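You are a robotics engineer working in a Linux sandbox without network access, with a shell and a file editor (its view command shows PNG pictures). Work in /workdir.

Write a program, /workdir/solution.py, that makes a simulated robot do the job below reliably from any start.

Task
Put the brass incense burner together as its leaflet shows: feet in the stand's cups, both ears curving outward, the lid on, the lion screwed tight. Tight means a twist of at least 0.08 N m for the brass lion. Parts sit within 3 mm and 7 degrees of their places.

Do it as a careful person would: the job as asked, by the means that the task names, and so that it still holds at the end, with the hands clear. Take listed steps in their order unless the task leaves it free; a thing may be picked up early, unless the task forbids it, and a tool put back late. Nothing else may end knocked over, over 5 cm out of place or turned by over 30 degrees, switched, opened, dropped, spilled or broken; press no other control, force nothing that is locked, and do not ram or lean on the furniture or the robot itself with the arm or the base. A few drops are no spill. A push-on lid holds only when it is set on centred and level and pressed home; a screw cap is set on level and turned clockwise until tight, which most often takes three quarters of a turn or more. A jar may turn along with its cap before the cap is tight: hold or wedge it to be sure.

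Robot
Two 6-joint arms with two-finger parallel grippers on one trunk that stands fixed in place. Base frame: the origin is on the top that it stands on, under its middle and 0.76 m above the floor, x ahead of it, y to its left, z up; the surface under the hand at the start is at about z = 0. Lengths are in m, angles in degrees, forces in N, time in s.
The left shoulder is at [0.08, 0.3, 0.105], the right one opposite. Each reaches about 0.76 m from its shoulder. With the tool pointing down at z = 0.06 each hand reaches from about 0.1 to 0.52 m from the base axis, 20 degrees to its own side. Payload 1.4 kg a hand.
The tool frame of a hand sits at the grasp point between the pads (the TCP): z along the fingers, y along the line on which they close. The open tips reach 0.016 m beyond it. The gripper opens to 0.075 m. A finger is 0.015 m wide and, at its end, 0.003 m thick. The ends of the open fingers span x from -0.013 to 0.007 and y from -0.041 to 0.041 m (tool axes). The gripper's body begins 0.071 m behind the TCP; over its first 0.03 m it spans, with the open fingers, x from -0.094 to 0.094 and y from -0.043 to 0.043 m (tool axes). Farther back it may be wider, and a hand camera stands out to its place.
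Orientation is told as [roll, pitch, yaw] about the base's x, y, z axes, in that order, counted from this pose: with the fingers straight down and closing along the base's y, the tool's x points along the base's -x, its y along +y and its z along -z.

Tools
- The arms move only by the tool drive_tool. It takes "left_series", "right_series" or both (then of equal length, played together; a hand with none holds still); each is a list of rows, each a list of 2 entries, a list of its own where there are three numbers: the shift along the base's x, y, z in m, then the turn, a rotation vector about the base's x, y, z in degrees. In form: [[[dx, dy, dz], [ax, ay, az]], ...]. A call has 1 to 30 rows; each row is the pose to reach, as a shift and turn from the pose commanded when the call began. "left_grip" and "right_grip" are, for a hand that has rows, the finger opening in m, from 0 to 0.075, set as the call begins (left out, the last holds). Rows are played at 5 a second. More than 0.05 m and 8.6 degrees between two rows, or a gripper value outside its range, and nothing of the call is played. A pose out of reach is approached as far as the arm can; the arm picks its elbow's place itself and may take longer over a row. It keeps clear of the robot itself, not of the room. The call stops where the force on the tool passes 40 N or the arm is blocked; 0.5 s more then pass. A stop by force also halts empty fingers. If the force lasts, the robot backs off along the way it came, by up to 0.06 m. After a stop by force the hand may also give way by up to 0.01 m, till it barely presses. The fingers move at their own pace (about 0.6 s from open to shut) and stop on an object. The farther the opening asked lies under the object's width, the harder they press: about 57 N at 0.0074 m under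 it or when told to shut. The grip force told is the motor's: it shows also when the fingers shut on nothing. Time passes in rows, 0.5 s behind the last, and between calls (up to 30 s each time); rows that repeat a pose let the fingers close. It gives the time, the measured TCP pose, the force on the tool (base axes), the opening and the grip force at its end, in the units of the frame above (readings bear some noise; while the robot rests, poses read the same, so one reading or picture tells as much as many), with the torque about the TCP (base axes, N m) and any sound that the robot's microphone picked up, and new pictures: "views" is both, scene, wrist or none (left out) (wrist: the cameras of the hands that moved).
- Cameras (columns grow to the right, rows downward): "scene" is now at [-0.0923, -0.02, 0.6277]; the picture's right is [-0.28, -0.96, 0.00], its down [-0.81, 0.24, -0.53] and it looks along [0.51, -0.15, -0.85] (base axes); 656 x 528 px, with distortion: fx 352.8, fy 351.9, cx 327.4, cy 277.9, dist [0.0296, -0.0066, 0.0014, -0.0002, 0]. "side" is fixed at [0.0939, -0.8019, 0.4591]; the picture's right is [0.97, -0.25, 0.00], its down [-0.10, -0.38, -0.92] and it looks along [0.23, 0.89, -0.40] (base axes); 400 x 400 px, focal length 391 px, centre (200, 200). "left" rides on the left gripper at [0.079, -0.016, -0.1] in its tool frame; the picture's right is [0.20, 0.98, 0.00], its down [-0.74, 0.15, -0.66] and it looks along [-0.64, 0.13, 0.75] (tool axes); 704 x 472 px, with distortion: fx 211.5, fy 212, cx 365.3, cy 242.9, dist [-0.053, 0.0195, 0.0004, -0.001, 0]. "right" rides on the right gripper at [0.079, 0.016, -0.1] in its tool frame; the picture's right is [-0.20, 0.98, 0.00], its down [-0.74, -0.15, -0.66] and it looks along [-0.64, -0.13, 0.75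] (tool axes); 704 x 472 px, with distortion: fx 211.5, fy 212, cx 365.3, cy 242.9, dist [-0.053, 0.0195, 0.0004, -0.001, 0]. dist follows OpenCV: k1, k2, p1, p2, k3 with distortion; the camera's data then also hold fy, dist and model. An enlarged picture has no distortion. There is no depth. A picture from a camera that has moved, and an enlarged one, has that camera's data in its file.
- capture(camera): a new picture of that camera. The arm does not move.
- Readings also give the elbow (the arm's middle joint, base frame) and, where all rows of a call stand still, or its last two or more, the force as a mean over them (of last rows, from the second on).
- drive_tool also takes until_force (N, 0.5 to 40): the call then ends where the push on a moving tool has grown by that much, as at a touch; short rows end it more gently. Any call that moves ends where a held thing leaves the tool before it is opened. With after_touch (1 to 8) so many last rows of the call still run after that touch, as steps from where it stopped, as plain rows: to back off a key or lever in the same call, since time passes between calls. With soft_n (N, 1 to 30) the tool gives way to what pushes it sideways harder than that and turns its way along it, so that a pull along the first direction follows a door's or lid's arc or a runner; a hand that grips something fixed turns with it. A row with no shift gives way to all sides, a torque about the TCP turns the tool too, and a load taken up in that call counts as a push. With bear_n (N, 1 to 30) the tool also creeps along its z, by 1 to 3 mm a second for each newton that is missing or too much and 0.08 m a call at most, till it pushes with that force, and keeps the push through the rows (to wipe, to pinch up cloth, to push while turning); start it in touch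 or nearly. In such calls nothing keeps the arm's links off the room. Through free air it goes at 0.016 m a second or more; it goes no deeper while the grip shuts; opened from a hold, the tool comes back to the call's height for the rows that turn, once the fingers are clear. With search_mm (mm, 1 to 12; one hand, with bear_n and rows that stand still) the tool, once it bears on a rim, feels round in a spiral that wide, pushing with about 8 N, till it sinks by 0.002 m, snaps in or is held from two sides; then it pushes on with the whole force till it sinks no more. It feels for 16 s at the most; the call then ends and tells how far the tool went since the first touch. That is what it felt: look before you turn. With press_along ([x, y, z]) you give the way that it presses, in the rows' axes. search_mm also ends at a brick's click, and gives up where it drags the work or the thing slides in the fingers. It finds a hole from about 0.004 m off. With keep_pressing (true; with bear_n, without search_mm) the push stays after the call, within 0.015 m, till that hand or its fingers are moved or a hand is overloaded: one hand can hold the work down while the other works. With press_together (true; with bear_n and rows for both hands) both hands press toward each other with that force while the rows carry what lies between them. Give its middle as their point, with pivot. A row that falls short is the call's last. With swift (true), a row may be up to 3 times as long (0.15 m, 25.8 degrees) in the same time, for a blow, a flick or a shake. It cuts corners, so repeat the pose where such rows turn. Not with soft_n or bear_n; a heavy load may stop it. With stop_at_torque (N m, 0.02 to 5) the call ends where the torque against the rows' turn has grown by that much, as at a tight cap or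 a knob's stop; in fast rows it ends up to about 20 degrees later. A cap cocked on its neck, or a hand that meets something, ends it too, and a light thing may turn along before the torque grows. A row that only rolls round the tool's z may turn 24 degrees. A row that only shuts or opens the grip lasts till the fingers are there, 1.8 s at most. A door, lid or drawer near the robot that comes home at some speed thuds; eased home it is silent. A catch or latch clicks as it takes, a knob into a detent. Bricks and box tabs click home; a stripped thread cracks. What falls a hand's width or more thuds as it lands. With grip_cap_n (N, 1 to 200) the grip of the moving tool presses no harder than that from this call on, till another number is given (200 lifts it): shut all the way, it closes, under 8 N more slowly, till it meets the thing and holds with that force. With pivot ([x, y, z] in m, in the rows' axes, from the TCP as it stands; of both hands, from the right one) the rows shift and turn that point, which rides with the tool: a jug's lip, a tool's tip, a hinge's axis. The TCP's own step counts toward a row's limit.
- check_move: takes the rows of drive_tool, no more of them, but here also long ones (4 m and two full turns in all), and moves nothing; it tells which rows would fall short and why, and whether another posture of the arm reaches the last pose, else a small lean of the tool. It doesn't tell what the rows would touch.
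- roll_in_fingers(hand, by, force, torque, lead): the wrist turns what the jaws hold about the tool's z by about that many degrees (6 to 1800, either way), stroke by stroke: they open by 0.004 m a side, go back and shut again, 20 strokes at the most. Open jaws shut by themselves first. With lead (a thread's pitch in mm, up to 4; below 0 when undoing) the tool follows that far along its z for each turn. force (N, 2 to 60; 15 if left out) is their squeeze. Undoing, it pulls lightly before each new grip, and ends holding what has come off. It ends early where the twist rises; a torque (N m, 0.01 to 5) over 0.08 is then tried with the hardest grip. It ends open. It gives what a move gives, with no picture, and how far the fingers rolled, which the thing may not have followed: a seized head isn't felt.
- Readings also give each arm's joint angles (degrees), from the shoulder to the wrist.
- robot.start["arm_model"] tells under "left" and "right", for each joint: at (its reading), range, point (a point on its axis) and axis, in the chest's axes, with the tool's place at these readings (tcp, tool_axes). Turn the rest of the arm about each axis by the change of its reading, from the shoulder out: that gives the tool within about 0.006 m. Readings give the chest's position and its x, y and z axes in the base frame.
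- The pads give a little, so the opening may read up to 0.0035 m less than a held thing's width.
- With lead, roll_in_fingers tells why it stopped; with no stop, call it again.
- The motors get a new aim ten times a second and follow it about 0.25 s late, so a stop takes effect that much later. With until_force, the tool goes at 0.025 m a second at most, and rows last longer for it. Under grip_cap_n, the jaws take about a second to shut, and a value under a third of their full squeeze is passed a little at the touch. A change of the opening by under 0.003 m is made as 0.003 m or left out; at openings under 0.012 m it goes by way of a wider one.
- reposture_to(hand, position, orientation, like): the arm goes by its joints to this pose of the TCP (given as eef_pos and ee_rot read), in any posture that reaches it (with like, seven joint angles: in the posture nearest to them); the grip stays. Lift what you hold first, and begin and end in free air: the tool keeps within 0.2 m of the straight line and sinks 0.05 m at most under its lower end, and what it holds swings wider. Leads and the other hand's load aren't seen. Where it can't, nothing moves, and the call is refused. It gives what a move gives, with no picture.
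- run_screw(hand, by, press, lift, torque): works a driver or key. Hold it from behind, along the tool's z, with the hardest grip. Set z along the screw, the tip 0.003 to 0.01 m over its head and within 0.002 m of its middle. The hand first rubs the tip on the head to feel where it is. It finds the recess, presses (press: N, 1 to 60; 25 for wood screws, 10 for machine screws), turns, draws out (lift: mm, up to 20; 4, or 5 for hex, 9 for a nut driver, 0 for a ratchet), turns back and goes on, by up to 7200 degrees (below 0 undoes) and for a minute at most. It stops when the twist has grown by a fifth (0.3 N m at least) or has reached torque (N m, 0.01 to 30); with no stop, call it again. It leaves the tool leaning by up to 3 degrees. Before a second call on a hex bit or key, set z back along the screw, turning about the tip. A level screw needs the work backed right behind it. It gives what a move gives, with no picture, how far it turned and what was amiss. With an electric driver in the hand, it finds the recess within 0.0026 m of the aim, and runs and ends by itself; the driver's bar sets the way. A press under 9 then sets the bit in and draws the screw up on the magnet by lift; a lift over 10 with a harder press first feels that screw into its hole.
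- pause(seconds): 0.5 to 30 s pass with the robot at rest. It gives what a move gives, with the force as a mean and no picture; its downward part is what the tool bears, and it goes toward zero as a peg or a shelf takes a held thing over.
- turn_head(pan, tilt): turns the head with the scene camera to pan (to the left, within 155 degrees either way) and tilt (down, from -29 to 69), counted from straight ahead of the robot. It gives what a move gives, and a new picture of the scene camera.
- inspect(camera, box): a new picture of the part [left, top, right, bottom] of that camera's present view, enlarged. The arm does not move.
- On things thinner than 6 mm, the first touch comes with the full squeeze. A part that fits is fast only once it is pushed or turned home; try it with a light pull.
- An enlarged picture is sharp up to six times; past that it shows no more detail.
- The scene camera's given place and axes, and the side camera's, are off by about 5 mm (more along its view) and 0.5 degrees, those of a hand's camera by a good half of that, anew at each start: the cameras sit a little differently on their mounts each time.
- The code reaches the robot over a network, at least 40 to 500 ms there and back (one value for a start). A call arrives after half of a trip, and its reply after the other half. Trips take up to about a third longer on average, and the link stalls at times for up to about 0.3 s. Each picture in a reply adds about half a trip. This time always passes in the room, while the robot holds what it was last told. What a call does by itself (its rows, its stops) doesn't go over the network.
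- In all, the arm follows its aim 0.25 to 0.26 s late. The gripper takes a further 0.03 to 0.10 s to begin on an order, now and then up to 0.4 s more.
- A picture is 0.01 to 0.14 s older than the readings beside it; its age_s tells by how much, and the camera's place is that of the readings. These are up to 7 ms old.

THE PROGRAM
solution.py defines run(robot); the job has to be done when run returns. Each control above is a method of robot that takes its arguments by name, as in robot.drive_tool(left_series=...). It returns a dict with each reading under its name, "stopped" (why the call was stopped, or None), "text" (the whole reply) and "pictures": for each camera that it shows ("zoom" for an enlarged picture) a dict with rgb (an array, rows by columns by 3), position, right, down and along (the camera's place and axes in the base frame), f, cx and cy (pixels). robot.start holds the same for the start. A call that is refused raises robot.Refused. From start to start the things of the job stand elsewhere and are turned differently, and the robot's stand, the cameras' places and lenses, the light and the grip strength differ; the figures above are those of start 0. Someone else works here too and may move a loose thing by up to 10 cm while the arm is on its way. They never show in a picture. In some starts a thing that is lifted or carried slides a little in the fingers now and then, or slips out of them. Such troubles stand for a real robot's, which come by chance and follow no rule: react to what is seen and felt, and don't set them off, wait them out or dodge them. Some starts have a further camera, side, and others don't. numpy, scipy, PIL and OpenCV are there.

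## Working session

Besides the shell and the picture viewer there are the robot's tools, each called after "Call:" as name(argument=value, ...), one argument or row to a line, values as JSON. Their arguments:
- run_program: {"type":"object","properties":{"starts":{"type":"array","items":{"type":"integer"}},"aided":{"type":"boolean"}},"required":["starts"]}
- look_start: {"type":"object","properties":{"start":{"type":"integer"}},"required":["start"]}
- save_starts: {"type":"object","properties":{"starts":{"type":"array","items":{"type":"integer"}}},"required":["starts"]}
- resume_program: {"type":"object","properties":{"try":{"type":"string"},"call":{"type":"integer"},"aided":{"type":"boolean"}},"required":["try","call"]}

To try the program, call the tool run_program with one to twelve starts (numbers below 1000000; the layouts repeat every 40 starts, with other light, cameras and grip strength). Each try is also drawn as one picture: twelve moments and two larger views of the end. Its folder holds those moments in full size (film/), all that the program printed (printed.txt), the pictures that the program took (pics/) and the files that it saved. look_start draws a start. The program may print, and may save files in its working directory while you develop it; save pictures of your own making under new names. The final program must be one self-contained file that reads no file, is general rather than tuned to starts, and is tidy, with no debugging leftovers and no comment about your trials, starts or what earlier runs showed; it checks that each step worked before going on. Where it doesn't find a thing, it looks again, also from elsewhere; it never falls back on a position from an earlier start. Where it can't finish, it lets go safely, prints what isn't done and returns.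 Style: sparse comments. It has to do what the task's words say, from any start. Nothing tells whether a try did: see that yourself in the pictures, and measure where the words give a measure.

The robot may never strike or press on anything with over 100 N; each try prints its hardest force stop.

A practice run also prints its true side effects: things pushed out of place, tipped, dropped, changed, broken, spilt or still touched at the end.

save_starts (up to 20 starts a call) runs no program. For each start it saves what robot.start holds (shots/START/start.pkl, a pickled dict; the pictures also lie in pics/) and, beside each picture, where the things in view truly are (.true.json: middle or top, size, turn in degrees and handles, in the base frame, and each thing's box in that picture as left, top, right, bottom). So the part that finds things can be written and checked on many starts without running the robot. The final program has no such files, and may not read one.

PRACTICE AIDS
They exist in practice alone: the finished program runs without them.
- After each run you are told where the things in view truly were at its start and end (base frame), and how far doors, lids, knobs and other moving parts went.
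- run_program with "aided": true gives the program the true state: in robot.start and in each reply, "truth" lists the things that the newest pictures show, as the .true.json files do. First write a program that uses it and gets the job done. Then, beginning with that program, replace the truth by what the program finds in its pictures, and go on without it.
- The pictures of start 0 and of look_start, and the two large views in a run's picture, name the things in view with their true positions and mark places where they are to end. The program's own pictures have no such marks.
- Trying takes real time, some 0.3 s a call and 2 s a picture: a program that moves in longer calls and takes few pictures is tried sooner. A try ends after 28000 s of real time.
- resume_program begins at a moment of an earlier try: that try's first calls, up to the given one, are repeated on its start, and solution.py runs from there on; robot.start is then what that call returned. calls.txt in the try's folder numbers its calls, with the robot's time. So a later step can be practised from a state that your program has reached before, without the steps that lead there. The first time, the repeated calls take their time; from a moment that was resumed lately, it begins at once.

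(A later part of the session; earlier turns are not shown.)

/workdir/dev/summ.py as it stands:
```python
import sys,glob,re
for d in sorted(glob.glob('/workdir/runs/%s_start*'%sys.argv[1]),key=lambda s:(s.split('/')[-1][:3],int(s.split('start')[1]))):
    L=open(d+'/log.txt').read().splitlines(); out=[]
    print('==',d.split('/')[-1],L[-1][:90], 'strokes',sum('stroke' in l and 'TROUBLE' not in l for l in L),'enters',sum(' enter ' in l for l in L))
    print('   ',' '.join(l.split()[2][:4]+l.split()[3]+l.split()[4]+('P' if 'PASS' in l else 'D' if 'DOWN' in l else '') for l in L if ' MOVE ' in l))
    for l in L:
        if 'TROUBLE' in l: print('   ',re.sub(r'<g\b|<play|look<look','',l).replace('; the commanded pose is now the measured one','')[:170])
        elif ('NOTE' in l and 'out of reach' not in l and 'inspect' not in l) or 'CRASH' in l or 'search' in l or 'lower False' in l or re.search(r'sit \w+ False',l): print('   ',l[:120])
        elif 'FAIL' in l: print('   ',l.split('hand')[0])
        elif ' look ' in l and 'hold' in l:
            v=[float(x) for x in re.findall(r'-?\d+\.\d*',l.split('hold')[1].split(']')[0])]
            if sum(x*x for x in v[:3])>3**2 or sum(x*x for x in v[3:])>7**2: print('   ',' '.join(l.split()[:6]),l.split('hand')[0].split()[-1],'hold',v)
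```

```bash
cd /workdir/dev && python3 summ.py 042 2>&1 | head -120
```

```text
== 042_start46 1144 END calls 548 cpu 133 [] strokes 16 enters 1
    lion6.2rD bowl0.3r ear0.0r ear5.9lP ear0.0r lid0.0r lion1.7l
      13    NOTE capture taken
== 042_start47 1011 END calls 522 cpu 132 [] strokes 16 enters 1
    bowl0.2r ear5.7rP ear0.2l ear0.2r lid0.0r lion4.5r
      13    NOTE capture taken
    121 look 10 r ok x1 bowl:0.51/0.58 hold [4.7, -0.3, 1.4, 1.4, 0.4, 1.5]
== 042_start49 1082 END calls 553 cpu 114 [] strokes 15 enters 1
    bowl1.0r ear5.0rP ear0.0l ear0.0r lid0.0l lion9.4lD lion4.1l
      13    NOTE capture taken
== 042_start53 1217 END calls 566 cpu 115 [] strokes 17 enters 1
    bowl0.2r ear0.1r ear7.3lP ear0.9r lid0.0r lion0.6l
      14    NOTE capture taken
    399 look 30 r ok x1 ear:0.71/0.77 hold [1.9, -1.3, 6.4, 1.3, 1.3, 0.2]
== 042_start54 1006 END calls 532 cpu 120 [] strokes 16 enters 1
    bowl0.2r ear0.1l lion7.8lD ear0.1r lid0.1r lion1.0r
      13    NOTE capture taken
      53 search block ear ear
== 042_start55 1081 END calls 560 cpu 139 [] strokes 15 enters 1
    bowl0.2r ear0.0r ear9.0rP ear4.8lP ear0.1r lid0.0r lion3.5l lion2.5l
      13    NOTE capture taken
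    525 look 48 l ok x1 lion:0.72/0.69 hold [1.0, -0.0, 1.3, 6.8, -0.4, -2.5]
== 042_start58  368 END calls 156 cpu 127 ['the ear is not in its place', 'the ear is not in its place',  strokes 0 enters 0
    bowl0.2r ear7.3lP ear7.3lP ear7.3lP
      12    NOTE capture taken
     190 TROUBLE no clear way for the arm @ travel<approach<hand_over
     219 TROUBLE no clear way for the arm @ travel<approach<hand_over
     272 TROUBLE the ear is not where it was expected @ <approach<hand_over
     272  look 20 r FAIL x2 ear:0.05/0.81 
     279 TROUBLE no clear way for the arm @ travel<park<withdraw
     290 TROUBLE no clear way for the arm @ travel<park<withdraw
     301 TROUBLE no clear way for the arm @ travel<park<withdraw
     308 TROUBLE no clear way for the arm @ travel<park<withdraw
     316 TROUBLE no clear way for the arm @ travel<park<withdraw
     323 TROUBLE no clear way for the arm @ travel<park<withdraw
     330 TROUBLE no clear way for the arm @ travel<park<withdraw
     337 TROUBLE no clear way for the arm @ travel<park<withdraw
     344 TROUBLE no clear way for the arm @ travel<park<withdraw
     352 TROUBLE no clear way for the arm @ travel<park<withdraw
     359 TROUBLE no clear way for the arm @ travel<park<withdraw
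     368 TROUBLE no clear way for the arm @ travel<park<withdraw
== 042_start65 1054 END calls 557 cpu 109 [] strokes 16 enters 1
    bowl0.1r ear0.0r ear6.4lP ear0.0r lid0.0r lion2.8l
      13    NOTE capture taken
== 042_start66 1539 END calls 813 cpu 168 [] strokes 16 enters 1
    ear8.8rD bowl0.3l ear0.0r ear1.3r ear1.7r lid0.0r lion2.8r lion3.2r
      13    NOTE capture taken
     448   lower False [-0.8  1.8 16.   0.3 -0.7  0.2]
     468   lower False [-0.7  2.  16.3  0.6 -1.   0.2]
     490   lower False [ 0.9  0.8 14.8  0.2 -1.2  0. ]
     509   lower False [ 0.8  1.7 16.3  0.4 -1.   0.2]
     529   lower False [ 2.5  1.6 16.7  0.7 -1.5  0.1]
     529 TROUBLE the ear does not go into its place @ seat<deliver<advance
     791   lower False [ 2.   1.2  4.4  1.6 -0.9  0.1]
     830   lower False [ 2.3  2.6  4.6  1.4 -0.8 -0.1]
     874   lower False [ 3.5  0.6  4.5  1.5 -0.3 -0.1]
     913   lower False [ 3.4  1.2  4.6  1.6 -0.4 -0.1]
     953   lower False [ 2.3  1.7  4.6  1.8 -0.3 -0.3]
     953 TROUBLE the lion does not go into its place @ seat<deliver<advance
== 042_start67 1713 END calls 934 cpu 265 [] strokes 15 enters 1
    bowl0.1r ear0.0r ear5.6r ear9.9rP ear1.6r ear3.7r ear7.8r ear9.8rP ear9.8rP ear10.0rP ear4.5lP ear0.0r lid0.0r lion3.3r
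      13    NOTE capture taken
     187 TROUBLE stopped in row 28 (right hand): the held thing left the tool @ play<follow<travel
     204 TROUBLE the ear is not to be found @ advance<work<run<run
     214 search ear
     287 TROUBLE the block has been moved @ glance<glance<travel<approach
     304 search ear
     364 TROUBLE the ear is not where it was expected @ <approach<pick<advance
     364  look 17 r FAIL x2 ear:0.18/0.07 stand:0.68/0.65 bowl:0.50/0.68 
     379 search ear
     527 TROUBLE the block has been moved @ glance<glance<travel<approach
     544 search ear
     646 TROUBLE the block has been moved @ glance<glance<travel<approach
     663 search ear
    797 look 20 r ok x1 ear:0.69/0.84 hold [1.4, 1.0, -4.6, 2.4, 4.5, 2.4]
     914 TROUBLE the ear is not where it was expected @ <approach<hand_over
     914  look 31 l FAIL x2 ear:0.30/0.01 
     948 TROUBLE the ear has swung in the fingers @ <hand_over<deliver
     948  look 32 r FAIL x2 ear:0.62/0.00 
    976 look 33 r ok x1 ear:0.55/0.67 hold [-1.0, -3.0, 0.8, -1.8, -1.2, -2.9]
== 042_start68 1287 END calls 646 cpu 159 [] strokes 17 enters 1
    ear11.4lD ear12.4rD bowl0.0l ear5.2rP ear0.6l ear5.2rP ear0.2l lid0.7l lid0.2r lion4.7l
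      14    NOTE capture taken
    100 look 7 l ok x1 ear:0.86/0.68 hold [-2.2, 3.0, -0.3, -1.3, -0.4, 4.8]
    324 look 25 r ok x1 ear:0.73/0.79 hold [-0.3, -0.1, 11.2, -0.1, -0.3, -0.1]
     572 TROUBLE the lid is not where it was expected @ <approach<pick<advance
     572  look 47 l FAIL x2 lid:0.00/0.00 
== 042_start69 1124 END calls 591 cpu 148 [] strokes 16 enters 1
    ear11.8rD bowl0.1l lion10.9rD ear0.0r ear7.3lP ear0.0r lid0.3l lion3.6r
      13    NOTE capture taken
    172 look 12 l ok x1 bowl:0.60/0.41 hold [6.0, 0.1, 1.6, -0.3, 1.0, -0.0]
```

```bash
cd /workdir/dev && cat src/55_paths.py; wc -l src/*.py
```

```text
# ---------------------------------------------------------------- moving among things

POST = Shape([rod([0, 0, 0], [0, 0, 600], 48), rod([0, 0, 0], [0, 0, 30], 66)], spacing=8)
ARM_FOOT = Shape([rod([0, 0, 0], [0, 0, 140], 68),
                  capped([oblong(0, 0, 0, 38, 102), oblong(0, 0, 10, 38, 102), oblong(0, 0, 70, 38, 40)])], spacing=8)
APPROACH, HOVER, OVERHEAD = 0.06, 0.04, 0.12


def backed(hand, way, lift=0.5):
    """The hand drawn back, and somewhat up, from a grip."""
    return shifted(hand, way * unit(lift * EZ - hand[..., :3, 2]))


def distance(bodies, centres, radii, far):
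    """The least distance of sets of balls from some bodies, up to far."""
    points, sizes = centres.reshape(-1, 3), np.broadcast_to(radii, centres.shape[:-1]).ravel()
    least = np.full(len(points), far)
    for body in bodies:
        local, shape = apply(inv(body.T), points), body.shape
        near = (np.abs(local - shape.middle) - shape.half).max(1) < sizes + far
        for tree, group in zip(shape.trees, (near & (sizes < 0.005), near & (sizes >= 0.005))):
            if group.any():
                found = tree.query(local[group], distance_upper_bound=sizes[group].max() + far)[0]
                least[group] = np.minimum(least[group], found - sizes[group])
    return least.reshape(centres.shape[:-1]).min(-1)


def apart(centres, radii, others, other_radii):
    """The least distance of sets of balls from one other set."""
    gaps = (cdist(centres.reshape(-1, 3), others.reshape(-1, 3)) - other_radii).min(1)
    return (gaps.reshape(centres.shape[:-1]) - radii).min(-1)


class Cell(Table):
    """The table with the two arms that move over it."""

    def __init__(self, robot):
        super().__init__(robot)
        self.fixtures = [Body(np.eye(4), POST), *(Body(pose([*arm.chain.base[:2], 0]), ARM_FOOT) for arm in self.arms)]

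    def obstacles(self, *but):
        held = [arm.held for arm in self.arms]
        things = [*self.placed(), self.leaflet] if self.leaflet else []
        return [body for body in things if body not in but and body not in held] + self.fixtures

    def other(self, arm):
        return self.arms[arm is self.arms[0]]

    def clearance(self, arm, path, gap, bodies):
        """How near the arm and its load come to the table, the bodies or the other arm, at each posture of a path."""
        other, (centres, radii) = self.other(arm), arm.volume(path, gap)
        return np.min([distance(bodies, centres, radii, 0.03), (centres[..., 2] - radii).min(1),
                       apart(centres, radii, *other.volume([other.q], other.gap))], 0)

    def routes(self, arm, goal):
        yield []
        ends = [arm.true(q) for q in (arm.q, goal)]
        for reach in (1, 0.36, 0.27):
            for height in (0.08, 0.12, 0.16, 0.2, 0.24, 0.28):
                stops = []
                for T in ends:
                    out = T[:3, 3] - [*arm.chain.base[:2], T[2, 3]]
                    inward = out * min(reach / np.linalg.norm(out) - 1, 0)
                    stops.append(arm.eased(shifted(T, inward + EZ * max(height - T[2, 3], 0))))
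                if not np.isnan(stops).any() and height > min(T[2, 3] for T in ends):
                    yield stops
        high = [arm.tucked(arm.bearing(apply(T, arm.chain.wrist))) for T in ends]
        lifted = [arm.eased(shifted(T, 0.07 * EZ)) for T in ends]
        yield high
        if not np.isnan(lifted).any():
            yield [lifted[0], *high, lifted[1]]
        for step in np.random.default_rng(0).normal(0, [12, 20, 20, 35, 20, 20], (60, 6)) * DEG:
            if np.isfinite(arm.strain(arm.q + step)):
                yield [arm.q + step, *high]
            if np.isfinite(arm.strain(goal + step)):
                yield [*high, goal + step]

    def travel(self, arm, goal, gap=None):
        """Takes the first clear route to these joint angles, and looks round before it goes down among the things."""
        if np.isnan(goal).any():
            raise Trouble("a pose is out of reach")
        arm.expect()
        bodies, width, pace = self.obstacles(), max(arm.gap, gap or 0), 0.6 if arm.held else 1
        ends = np.array([arm.chain.fk(q)[:3, 3] for q in (arm.q, goal)])
        at_ends, best = self.clearance(arm, [arm.q, goal], width, bodies), (-0.012, None)
        level = arm.held is self.bowl and np.linalg.norm(arm.leaning(goal)) < 15 * DEG
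        for stops in self.routes(arm, goal):
            path = []
            for a, b in zip([arm.q, *stops], [*stops, goal]):
                length = np.linalg.norm(arm.chain.fk(a)[:3, 3] - arm.chain.fk(b)[:3, 3])
                path += between(a, b, int(max(length / 0.025, np.abs(a - b).max() / (5 * DEG)) / pace) + 1)
            path = arm.levelled(path) if level else path
            away = np.linalg.norm(np.array([arm.chain.fk(q)[:3, 3] for q in path])[:, None] - ends, axis=2)
            needed = np.minimum((at_ends + 0.1 * away - MM).min(1), 0.02)
            worst = (self.clearance(arm, path, width, bodies) - needed).min()
            if level:
                worst = min(worst, 0.005 * (15 * DEG - max(np.linalg.norm(arm.leaning(q)) for q in path)))
            best = max(best, (worst, path), key=first)
            if worst >= 0:
                break
        if best[1] is None:
            raise Trouble("no clear way for the arm")
        path = best[1]
        centres, radii = arm.volume(path, width)
        overhead = np.flatnonzero((centres[..., 2] - radii).min(1) > OVERHEAD).max(initial=-1) + 1
        if overhead:
            arm.follow(path[:overhead], grip=gap)
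        if path[overhead:]:
            self.glance(arm)
            arm.follow(path[overhead:], grip=gap)
        if np.abs(arm.q - goal).max() > 5 * DEG:
            arm.resync()
            raise Trouble(f"the {arm.side} arm did not get there")

    def line(self, arm, T, step):
        """The postures that move the hand straight to a pose, or None if the joints do not allow it."""
        start = arm.true(arm.q)
        way = offset(T, start)
        n = int(max(np.linalg.norm(way[:3]) / step, np.linalg.norm(way[3:]) / (4 * DEG))) + 1
        path = [arm.joints_for(nudge(start, way * k / n)) for k in range(1, n + 1)]
        return path if (arm.chain.room(np.array(path)) >= min(arm.chain.room(arm.q), 0)).all() else None

    def slide(self, arm, T, step=0.006, **options):
        path = self.line(arm, T, step)
        if not path:
            raise Trouble("a pose is out of reach")
        arm.follow(path, **options)
        return path[-1]

    def back_off(self, arm):
        """Draws the hand out of where it is, by the way that leaves the most room."""
        arm.expect()
        hand, bodies = arm.true(arm.q), self.obstacles()
        for way in (HOVER, HOVER / 2) if arm.held else (APPROACH, APPROACH / 2):
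            ends = [shifted(hand, way * EZ)] if arm.held else [backed(hand, way, lift) for lift in (0.5, 0, 2)]
            paths = list(filter(None, (self.line(arm, T, 0.006) for T in ends)))
            if paths:
                return arm.follow(max(paths, key=lambda path: np.minimum(
                    self.clearance(arm, path, arm.gap, bodies), 0.008).mean()), learn=False)

    def park(self, *arms):
        for arm in arms:
            if np.abs(arm.q - arm.parking).max() > 5 * DEG:
                self.travel(arm, arm.parking)

    def search(self, wanted):
        """Looks for parts with the hands' cameras, from several places, till they are found."""
        if not wanted:
            return
        place = wanted[0].last_place if wanted[0].T is None else wanted[0].middle
        arms = sorted(self.arms, key=lambda arm: (bool(arm.held), -arm.outward * place[1]))
        for (swing, radius), arm in itertools.product(((0, 0.2), (-0.6, 0.3), (0.6, 0.3)), arms):
            if all(part.sure for part in wanted):
                break
            bearing = np.clip(arm.bearing(place), -65 * DEG, 65 * DEG) + swing * arm.outward
            spot = [*arm.chain.base[:2] + radius * np.array([np.cos(bearing), np.sin(bearing)]), 0.22]
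            with contextlib.suppress(Trouble):
                self.travel(arm, arm.eased(heading_pose(spot, np.arctan2(*(place - spot)[1::-1]), 10 * DEG)))
                arm.expect()
                for name, camera in ((arm.side, arm.camera), ("scene", self.camera)):
                    missing = [part for part in wanted if not part.sure]
                    if view := missing and self.wide_view(name, camera):
                        self.find(view, missing)
            self.park(arm)

    def calibrate(self, arm):
        """Finds the hand's camera against the fingers, then the hand against the table."""
        bearing = np.clip(arm.bearing(self.stand.T[:3, 3]) + 0.2 * np.sin(2 * arm.misses), -70 * DEG, 70 * DEG)
        for swing, radius, height, tilt in ((0, 0.2, 0.22, 20), (-0.45, 0.24, 0.2, 25)):
            self.travel(arm, arm.tucked(bearing - swing * arm.outward, radius, height, tilt), OPEN)
            arm.expect()
            if not swing:
                fingers = Body(np.eye(4), fingers_shape(arm.gap / MM))
                camera = Body(arm.camera.mount, None, doubt(3.5, 3.5, 0.05, 0.05))
                view = self.zoom(arm.side, arm.camera, apply(arm.hand.T, fingers.shape.cloud[
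                    fingers.shape.cloud[:, 2] > -0.03] * 1.2))
                view.body, view.mount = camera, np.eye(4)
                if max(fit([view], [fingers], [camera], [Body(np.eye(4), PALM)], (7, 4, 2, 1)).values()) > 0.3:
                    arm.camera.mount = camera.T
            self.look(arm, [*self.burner(), *(p for p in (self.bowl, self.lid) if self.loose(p) and p.sure)])
        arm.calibrated = True
    81 src/00_math.py
    76 src/10_kin.py
   108 src/20_mesh.py
    98 src/25_parts.py
   250 src/30_vision.py
    35 src/35_pictures.py
   120 src/37_search.py
   102 src/40_arm.py
   183 src/45_hand.py
   347 src/50_table.py
   183 src/55_paths.py
   127 src/60_plan.py
   265 src/65_steps.py
   184 src/70_handle.py
   155 src/80_screw.py
   126 src/89_job.py
  2440 total
```

```bash
cd /workdir/dev && cat src/40_arm.py src/45_hand.py src/89_job.py
```

```text
# ---------------------------------------------------------------- moving an arm

DEAD_BAND = np.array([0.25, 0.7, 0.75, 0.95, 0.65, 0.7]) * DEG
STIFFNESS = np.array([80, 80, 80, 10, 10, 10.0])
OPEN = 0.075


class Trouble(Exception):
    """A step did not work out and may be tried again."""


def between(a, b, n):
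    return [a + (b - a) * k / n for k in range(1, n + 1)]


class Drive:
    """The motors of one arm. Each joint rests within a dead band of its aim, so aims lead the wanted angles."""

    def __init__(self, robot, side):
        self.robot, self.side = robot, side
        self.chain = Chain(robot.start["arm_model"][side], np.array(robot.start["chest position"]))
        self.sag, self.band = np.zeros(6), DEAD_BAND.copy()
        self.weight, self.weight_at, self.opening = 0, np.zeros(3), OPEN
        self.take(robot.start)
        self.resync()

    @staticmethod
    def pose_in(reply, side):
        turn = Rotation.from_euler("xyz", reply[side + "_ee_rot"], degrees=True).as_matrix()
        return pose(reply[side + "_eef_pos"], turn @ TOOL_DOWN)

    def take(self, reply):
        self.reply, self.gap = reply, reply[self.side + "_finger_gap"]
        self.q = self.chain.ik(self.pose_in(reply, self.side))
        self.held_back = any("out of reach" in key for key in reply)

    def resync(self):
        """Makes the present pose the commanded one."""
        self.aim = self.q
        self.take(self.robot.reposture_to(hand=self.side, position=self.reply[self.side + "_eef_pos"],
                                          orientation=self.reply[self.side + "_ee_rot"]))

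    def play(self, aims, grip=None, **options):
        steps = []
        for before, aim in zip([self.aim, *aims], aims):
            d = offset(self.chain.fk(aim), self.chain.fk(before))
            size = max(np.linalg.norm(d[:3]) / 0.035, np.linalg.norm(d[3:]) / (7 * DEG),
                       np.abs(aim - before).max() / (7 * DEG))
            steps += between(before, aim, int(size) + 1)
        if grip is not None:
            options[self.side + "_grip"] = float(np.clip(grip, 0, OPEN))
            self.opening = grip or self.opening
        for k in range(0, len(steps), 30):
            start, chunk = self.chain.fk(self.aim), steps[k:k + 30]
            rows = [[d[:3].tolist(), (d[3:] / DEG).tolist()] for d in (offset(self.chain.fk(q), start) for q in chunk)]
            self.take(self.robot.drive_tool(**{self.side + "_series": rows}, **options))
            self.aim = chunk[-1]
            if why := self.reply["stopped"]:
                self.resync()
                raise Trouble(why)

    def set_grip(self, grip, **options):
        self.play([self.aim] * 2, grip, **options)

    def lead(self, q, push=0):
        """What the aims have to add to these angles to bear the load and to push down with a force."""
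        J = lever(self.chain.fk(q)[:3, :3] @ self.weight_at) @ self.chain.jacobian(q)
        return self.sag + J[2] * (self.weight - push) / STIFFNESS

    def follow(self, path, push=0, learn=True, **options):
        """Leads the joints along a path, pushing down meanwhile if asked to, and leaves them slack at its end."""
        lean, aims = np.zeros(6), []
        for before, q in zip([self.q, *path], path):
            lean = np.clip(lean + (q - before) / (0.04 * DEG), -1, 1)
            aims.append(q + self.lead(q, push) + self.band * lean)
        self.play([*aims, *aims[-1:] * 3, path[-1] + self.lead(path[-1])], **options)
        if learn and not push and not self.held_back:
            short = np.where(np.abs(lean) == 1, np.clip(path[-1] - self.q, -2 * DEG, 2 * DEG), 0)
            self.sag = np.clip(self.sag + 0.35 * short, -2.5 * DEG, 2.5 * DEG)
            self.band = np.clip(self.band + 0.2 * short * lean, 0.5 * DEAD_BAND, 2.5 * DEAD_BAND)

    def settle(self, goal, point, within, tries=8):
        """Brings a point of the hand to its place at the goal, each time moving only the joints that pay."""
        if self.chain.room(goal) < 0:
            raise Trouble("a pose is out of reach")
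        J = lever(self.chain.fk(goal)[:3, :3] @ point) @ self.chain.jacobian(goal)
        J[3:] *= 0.05
        scatter = (J ** 2).sum(0) * (0.12 * DEG) ** 2
        for _ in range(tries):
            miss = J @ (goal - self.q)
            if np.linalg.norm(miss) < within or self.held_back and np.linalg.norm(miss) > 5 * MM:
                return
            options = []
            for chosen in itertools.product((False, True), repeat=6):
                step = np.zeros(6)
                if any(chosen):
                    step[[*chosen]] = np.linalg.lstsq(J[:, [*chosen]], miss, rcond=None)[0]
                    options.append((((miss - J @ step) ** 2).sum() + scatter[[*chosen]].sum(), step))
            step = min(options, key=first)[1]
            self.follow([self.q + np.where(step != 0, np.sign(step) * np.maximum(np.abs(step), 0.05 * DEG), 0)])


# ---------------------------------------------------------------- where a hand truly is

PAD, FINGERTIP = np.array([[1, 0, 8], [2, 0, 13]]) * MM


def gripper_balls():
    """Balls that fill the shut gripper of the right arm: centre, radius, and the side to which they open."""
    balls, z = [], 14.5
    while z > -60:
        far, inner, outer = finger_section(z)
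        r = (outer - inner) / 2
        step = max(1.4 * r, 3)
        balls += [(x, side * (inner + r), z, r, side) for side in (-1, 1)
                  for x in np.linspace(far + r, 6.3 - r, int((6.3 - far - 2 * r) / step) + 2)]
        z -= step
    balls += [(x, y, -74, 19, 0) for x in (-81, -56, -31, -6) for y in (-48, -24, 0, 24, 48)]
    balls += [(-44, 0, z, 37, 0) for z in (-105, -135, -166)] + [(-80, 0, -127, 27, 0)]
    balls += [(10, 3, -108, 13, 0), (35, 7, -108, 13, 0), (58, 11, -108, 13, 0), (83, 16, -106, 24, 0)]
    return np.array(balls) * [MM, MM, MM, MM, 1]


# Balls along the links, each as a blend of the skeleton's points.
LINK_BALLS = np.array([np.maximum(1 - np.abs(np.arange(5) - s), 0) for s in (*np.linspace(0.8, 2, 7), 2.5, 3, 4)])


def pivoted(hand, angle):
    """The hand turned about the line between its pads."""
    return hand @ pose(PAD, rot(EY * angle)) @ pose(-PAD)


def heading_pose(position, heading, tilt):
    return pose(position, rot(EZ * heading) @ rot(-EY * tilt) @ TOOL_DOWN)


class Arm(Drive):
    """An arm with a running estimate of how its hand lies off the motors' readings."""

    def __init__(self, robot, side):
        super().__init__(robot, side)
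        self.outward = np.sign(self.chain.base[1])
        self.balls = gripper_balls() * [1, -self.outward, 1, 1, -self.outward]
        self.radii = np.r_[self.balls[:, 3], np.full(len(LINK_BALLS) - 3, 0.05), 0.048, 0.045, 0.046]
        self.held, self.hold, self.grip, self.misses = None, None, None, 0
        self.forget()
        picture = robot.start["pictures"][side]
        start = Drive.pose_in(robot.start, side)
        self.hand = Body(start)
        self.camera = View(picture, self.hand, inv(start) @ camera_pose(picture))

    def forget(self):
        self.errors = np.zeros(self.effects(self.q).shape[1])
        self.unknown = np.eye(len(self.errors))
        self.last_seen, self.calibrated = self.q, False

    def slack(self, q):
        """How far each joint lies off its reading for each unknown: drift, zeros, gear ratios and bending."""
        tool, points, axes = self.chain.frames(q)
        wrist = apply(tool, self.chain.wrist)
        places = np.array([(points[1] + points[2]) / 2, (points[2] + points[3]) / 2, (points[3] + wrist) / 2, wrist,
                           wrist + 0.07 * tool[:3, 2], apply(tool, self.weight_at)])
        levers = (np.cross(EZ, places - points[:, None]) * axes[:, None]).sum(2)
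        torques = np.triu(levers, -1) @ [13, 10, 4.5, 4, 7.5, self.weight]
        sizes = [np.radians([0.1, 0.12, 0.12, 0.25, 0.45, 0.45]), np.full(6, 1.8 * DEG),
                 (q - np.radians([0, 0, 100, 50, 90, 0])) * 0.012, torques * np.radians([0, 0.3, 0.3, 1.2, 2.5, 2.5])]
        return np.hstack([np.diag(size) for size in sizes])

    def mounts(self, tool):
        """How the unknown seats of the arm's base and of its camera move the hand."""
        return np.hstack([lever(tool[:3, 3] - self.chain.base) @ np.sqrt(doubt(7, 3, 1.2, 0.7)),
                          block_diag(tool[:3, :3] * 0.5 * MM, tool[:3, :3] * 0.4 * DEG)])

    def effects(self, q):
        return np.hstack([self.chain.jacobian(q) @ self.slack(q), self.mounts(self.chain.fk(q))])

    def fading(self, q):
        fade = np.ones(len(self.errors))
        fade[:6] = np.exp(-np.abs(q - self.last_seen).sum() / (50 * DEG))
        return fade

    def true(self, q):
        return nudge(self.chain.fk(q), self.effects(q) @ (self.fading(q) * self.errors))

    def joints_for(self, T):
        """The readings at which the hand truly has this pose; NaN where there are none."""
        q = self.chain.ik(T)
        for _ in range(3):
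            if np.isnan(q).any():
                break
            q = self.chain.ik(self.chain.fk(q) @ inv(self.true(q)) @ T)
        return q

    def rough_joints(self, poses):
        """Like joints_for, for a stack of poses and to about a degree."""
        steps = (self.mounts(np.eye(4)) * self.errors[24:]).reshape(6, 2, 6).sum(2).T
        base, camera = (inv(nudge(np.eye(4), step)) for step in steps)
        q = self.chain.ik(base @ poses @ camera)
        samples = q[np.isfinite(self.strain(q))]
        samples = samples[::len(samples) // 16 + 1]
        return q - np.mean([self.slack(sample)[:, 6:] @ self.errors[6:24] for sample in (*samples, self.q)], 0)

    def expect(self):
        """Sets the hand's body to where the readings put it."""
        fade, X = self.fading(self.q), self.effects(self.q)
        self.errors, self.last_seen = self.errors * fade, self.q
        self.unknown = self.unknown * np.outer(fade, fade) + np.diag(1 - fade ** 2)
        self.hand.expect(self.true(self.q), X @ self.unknown @ X.T + doubt(0.3, 0.3, 0.1, 0.1))
        if self.held:
            self.held.T = self.hand.T @ self.hold

    def learn(self):
        """Takes in where the last fit has found the hand."""
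        gain = self.unknown @ self.effects(self.q).T @ np.linalg.inv(self.hand.doubt)
        self.errors = self.errors + gain @ offset(self.hand.T, self.hand.expected)
        self.unknown = self.unknown - gain @ (self.hand.doubt - self.hand.doubt_left) @ gain.T

    def screens(self):
        """The bodies of the arm that may hide things."""
        points = self.chain.skeleton(self.q) / MM
        links = Shape([rod(a, b, 42, sides=8) for a, b in zip(points, points[1:])])
        return [Rider(self.hand, fingers_shape(self.gap / MM + 1.5)), Rider(self.hand, PALM), Body(np.eye(4), links)]

    def gripper(self, hand, gap):
        return apply(hand, self.balls[:, :3] + self.balls[:, 4:] * EY * np.asarray(gap)[..., None, None] / 2)

    def bulk(self, q, hand, gap):
        """The centres of the balls that stand for gripper and links, for one posture or a stack of them."""
        points = self.chain.skeleton(q)
        off = apply(hand, self.chain.wrist[None]) - points[..., 3:4, :]
        return np.concatenate([self.gripper(hand, gap), LINK_BALLS @ (points + off * np.c_[[0, 0.5, 1, 1, 1]])], -2)

    def volume(self, path, gap):
        """The balls of the arm and its load at each posture of a path: centres and radii."""
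        hands = np.array([self.true(q) for q in path])
        load = apply(hands @ self.hold, self.held.shape.sparse) if self.held else np.zeros((len(path), 0, 3))
        return np.hstack([self.bulk(np.array(path), hands, gap), load]), np.r_[self.radii, np.zeros(load.shape[1])]

    def strain(self, q):
        """How awkward postures are; infinite for those that are out of bounds."""
        room = self.chain.room(q) / DEG
        q = np.nan_to_num(q) / DEG
        allowed = (room > 3) & (q[..., 0] < 88) & (q[..., 0] > -60) & (q[..., 1] > -36) & (q[..., 2] > 22)
        return np.where(allowed, (5 / np.maximum(room, 3)) ** 2 + ((q[..., 4] - 90) / 75) ** 4 + (q[..., 5] / 115) ** 4
                        + np.maximum(45 - q[..., 2], 0) / 25 + np.maximum(-15 - q[..., 1], 0) / 20, np.inf)

    def eased(self, T):
        """Joints for a pose, or for the nearest one tipped outward that the wrist allows."""
        across = unit(np.cross(T[:3, 3] - self.chain.base, EZ))
        for tip in range(0, 70, 3):
            q = self.joints_for(nudge(T, np.r_[0, 0, 0, across * tip * DEG]))
            if np.isfinite(self.strain(q)):
                return q
        return np.full(6, np.nan)

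    def leaning(self, q):
        """The turn that would set the load upright."""
        up = (self.true(q) @ self.hold)[:3, 2]
        return unit(np.cross(up, EZ)) * np.arccos(min(up[2], 1))

    def levelled(self, path):
        """A path bent so that the load stays as upright as the joints allow."""
        bent = []
        for q in path[:-1]:
            hand, turn = self.true(q), self.leaning(q)
            options = (self.joints_for(nudge(hand, np.r_[0, 0, 0, share * turn])) for share in np.arange(1, 0, -0.1))
            bent.append(next((option for option in options if self.chain.room(option) > DEG), q))
        bent.append(path[-1])
        return bent if np.abs(np.diff([self.q, *bent], axis=0)).max() < 20 * DEG else path

    def tucked(self, heading, radius=0.25, height=0.28, tilt=45):
        place = self.chain.base[:2] + radius * np.array([np.cos(heading), np.sin(heading)])
        return self.chain.ik(heading_pose([*place, height], heading, tilt * DEG))

    @property
    def parking(self):
        """Out of the scene camera's way, but low over the table as long as there is a load."""
        if self.held:
            return self.tucked(-self.outward * 20 * DEG, 0.2, 0.16, 20)
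        return self.tucked(self.outward * 50 * DEG, 0.2, 0.25, 35)

    def bearing(self, point):
        return np.arctan2(point[1] - self.chain.base[1], point[0] - self.chain.base[0])


# ---------------------------------------------------------------- the job

ATTEMPTS = 20


class Job(Screwing):
    """Takes one step at a time from what the cameras show, and starts afresh after any trouble."""

    def undone(self):
        left = [f"the {part.kind} is not in its place" for part in self.pieces if not part.home]
        return left if self.tight else [*left, "the lion is not screwed tight"]

    def survey(self):
        self.park(*self.arms)
        self.overview()
        if not self.stand.sure:
            self.search([self.stand])
        if not self.stand.sure:
            raise Trouble("the stand is not to be found")
        for arm in self.arms:
            if arm.misses % 3 == 2 and not arm.held:
                arm.forget()
        if not all(arm.calibrated for arm in self.arms):
            for arm in self.arms:
                if not arm.calibrated:
                    self.calibrate(arm)
                    self.park(arm)
            self.search([part for part in self.parts if not part.sure])

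    def deliver(self, move):
        if move.seat is not None:
            self.seat(move.arm, move.seat)
        elif move.taken:
            self.hand_over(move.arm, move.target, move.taken)
        else:
            self.put_down(move.arm, move.target)

    def advance(self):
        """Makes the next move of the assembly."""
        steps = self.schedule()
        due = steps[0].part
        if not due.sure:
            if due.astray or due.T is None:
                self.search([due])
            if not due.sure:
                due.astray = True
                raise Trouble(f"the {due.kind} is not to be found")
        toppled = not self.bowl.home and not self.holder(self.bowl) and self.bowl.T[2, 2] < 0.96
        part, move = (self.bowl, self.righting()) if toppled else self.choose(steps)
        if not move:
            return self.shove(part, *self.shoving(part))
        try:
            if toppled:
                return self.stand_up(move.arm, move.grip, move.target)
            if not move.arm.held:
                self.pick(move.arm, part, move.grip)
                if not move.arm.held or np.linalg.norm(offset(inv(move.arm.hold), move.grip.hand)[3:]) > 7 * DEG:
                    return
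            self.deliver(move)
        except Trouble:
            self.shun(part, move)
            raise

    def lose(self, arm):
        """Takes a load that is no longer held to have fallen, into its seat if it was just over it."""
        arm.expect()
        part, arm.held, arm.weight = arm.held, None, 0
        part.sure, part.astray, part.last_place = False, True, part.middle
        seat, miss = self.nearest_seat(part, part.T)
        part.T = None
        if np.linalg.norm(miss[:3]) < 0.03:
            part.carrier, part.seat, part.T = self.carrier_of(part), seat, self.carrier_of(part).T @ seat

    def withdraw(self):
        """Frees the hands from whatever they were at. A load stays in the hand unless it is in its seat."""
        for arm in sorted(self.arms, key=lambda arm: bool(arm.held)):
            arm.play([arm.q + arm.lead(arm.q)] * 4)
            if arm.held and (arm.gap < 0.5 * arm.grip.width or self.sunk(arm)):
                self.lose(arm)
            if not arm.held:
                arm.set_grip(arm.opening)
            if np.abs(arm.q - arm.parking).max() > 5 * DEG:
                self.back_off(arm)
                self.park(arm)

    def work(self):
        self.survey()
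        for _ in range(30):
            if not self.undone():
                return
            if all(part.home for part in self.pieces):
                self.screw()
            else:
                self.tight = False
                self.advance()
            if not any(arm.held for arm in self.arms):
                self.survey()

    def let_go(self):
        self.withdraw()
        for arm in self.arms:
            if arm.held:
                self.put_down(arm, self.put_away(arm.held).target)
                self.park(arm)


def run(robot):
    job, mishaps = Job(robot), (Trouble, robot.Refused, ValueError)
    for arm in job.arms:
        with contextlib.suppress(*mishaps):
            arm.follow([arm.tucked(0), arm.parking])
    for attempt in range(ATTEMPTS):
        try:
            if attempt:
                job.withdraw()
            job.work()
            break
        except mishaps as trouble:
            print("Trying again:", trouble)
    for _ in range(3 if job.undone() else 0):
        with contextlib.suppress(*mishaps):
            job.let_go()
            break
    print("Not done: " + "; ".join(job.undone()) if job.undone() else "The burner is assembled.")
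```

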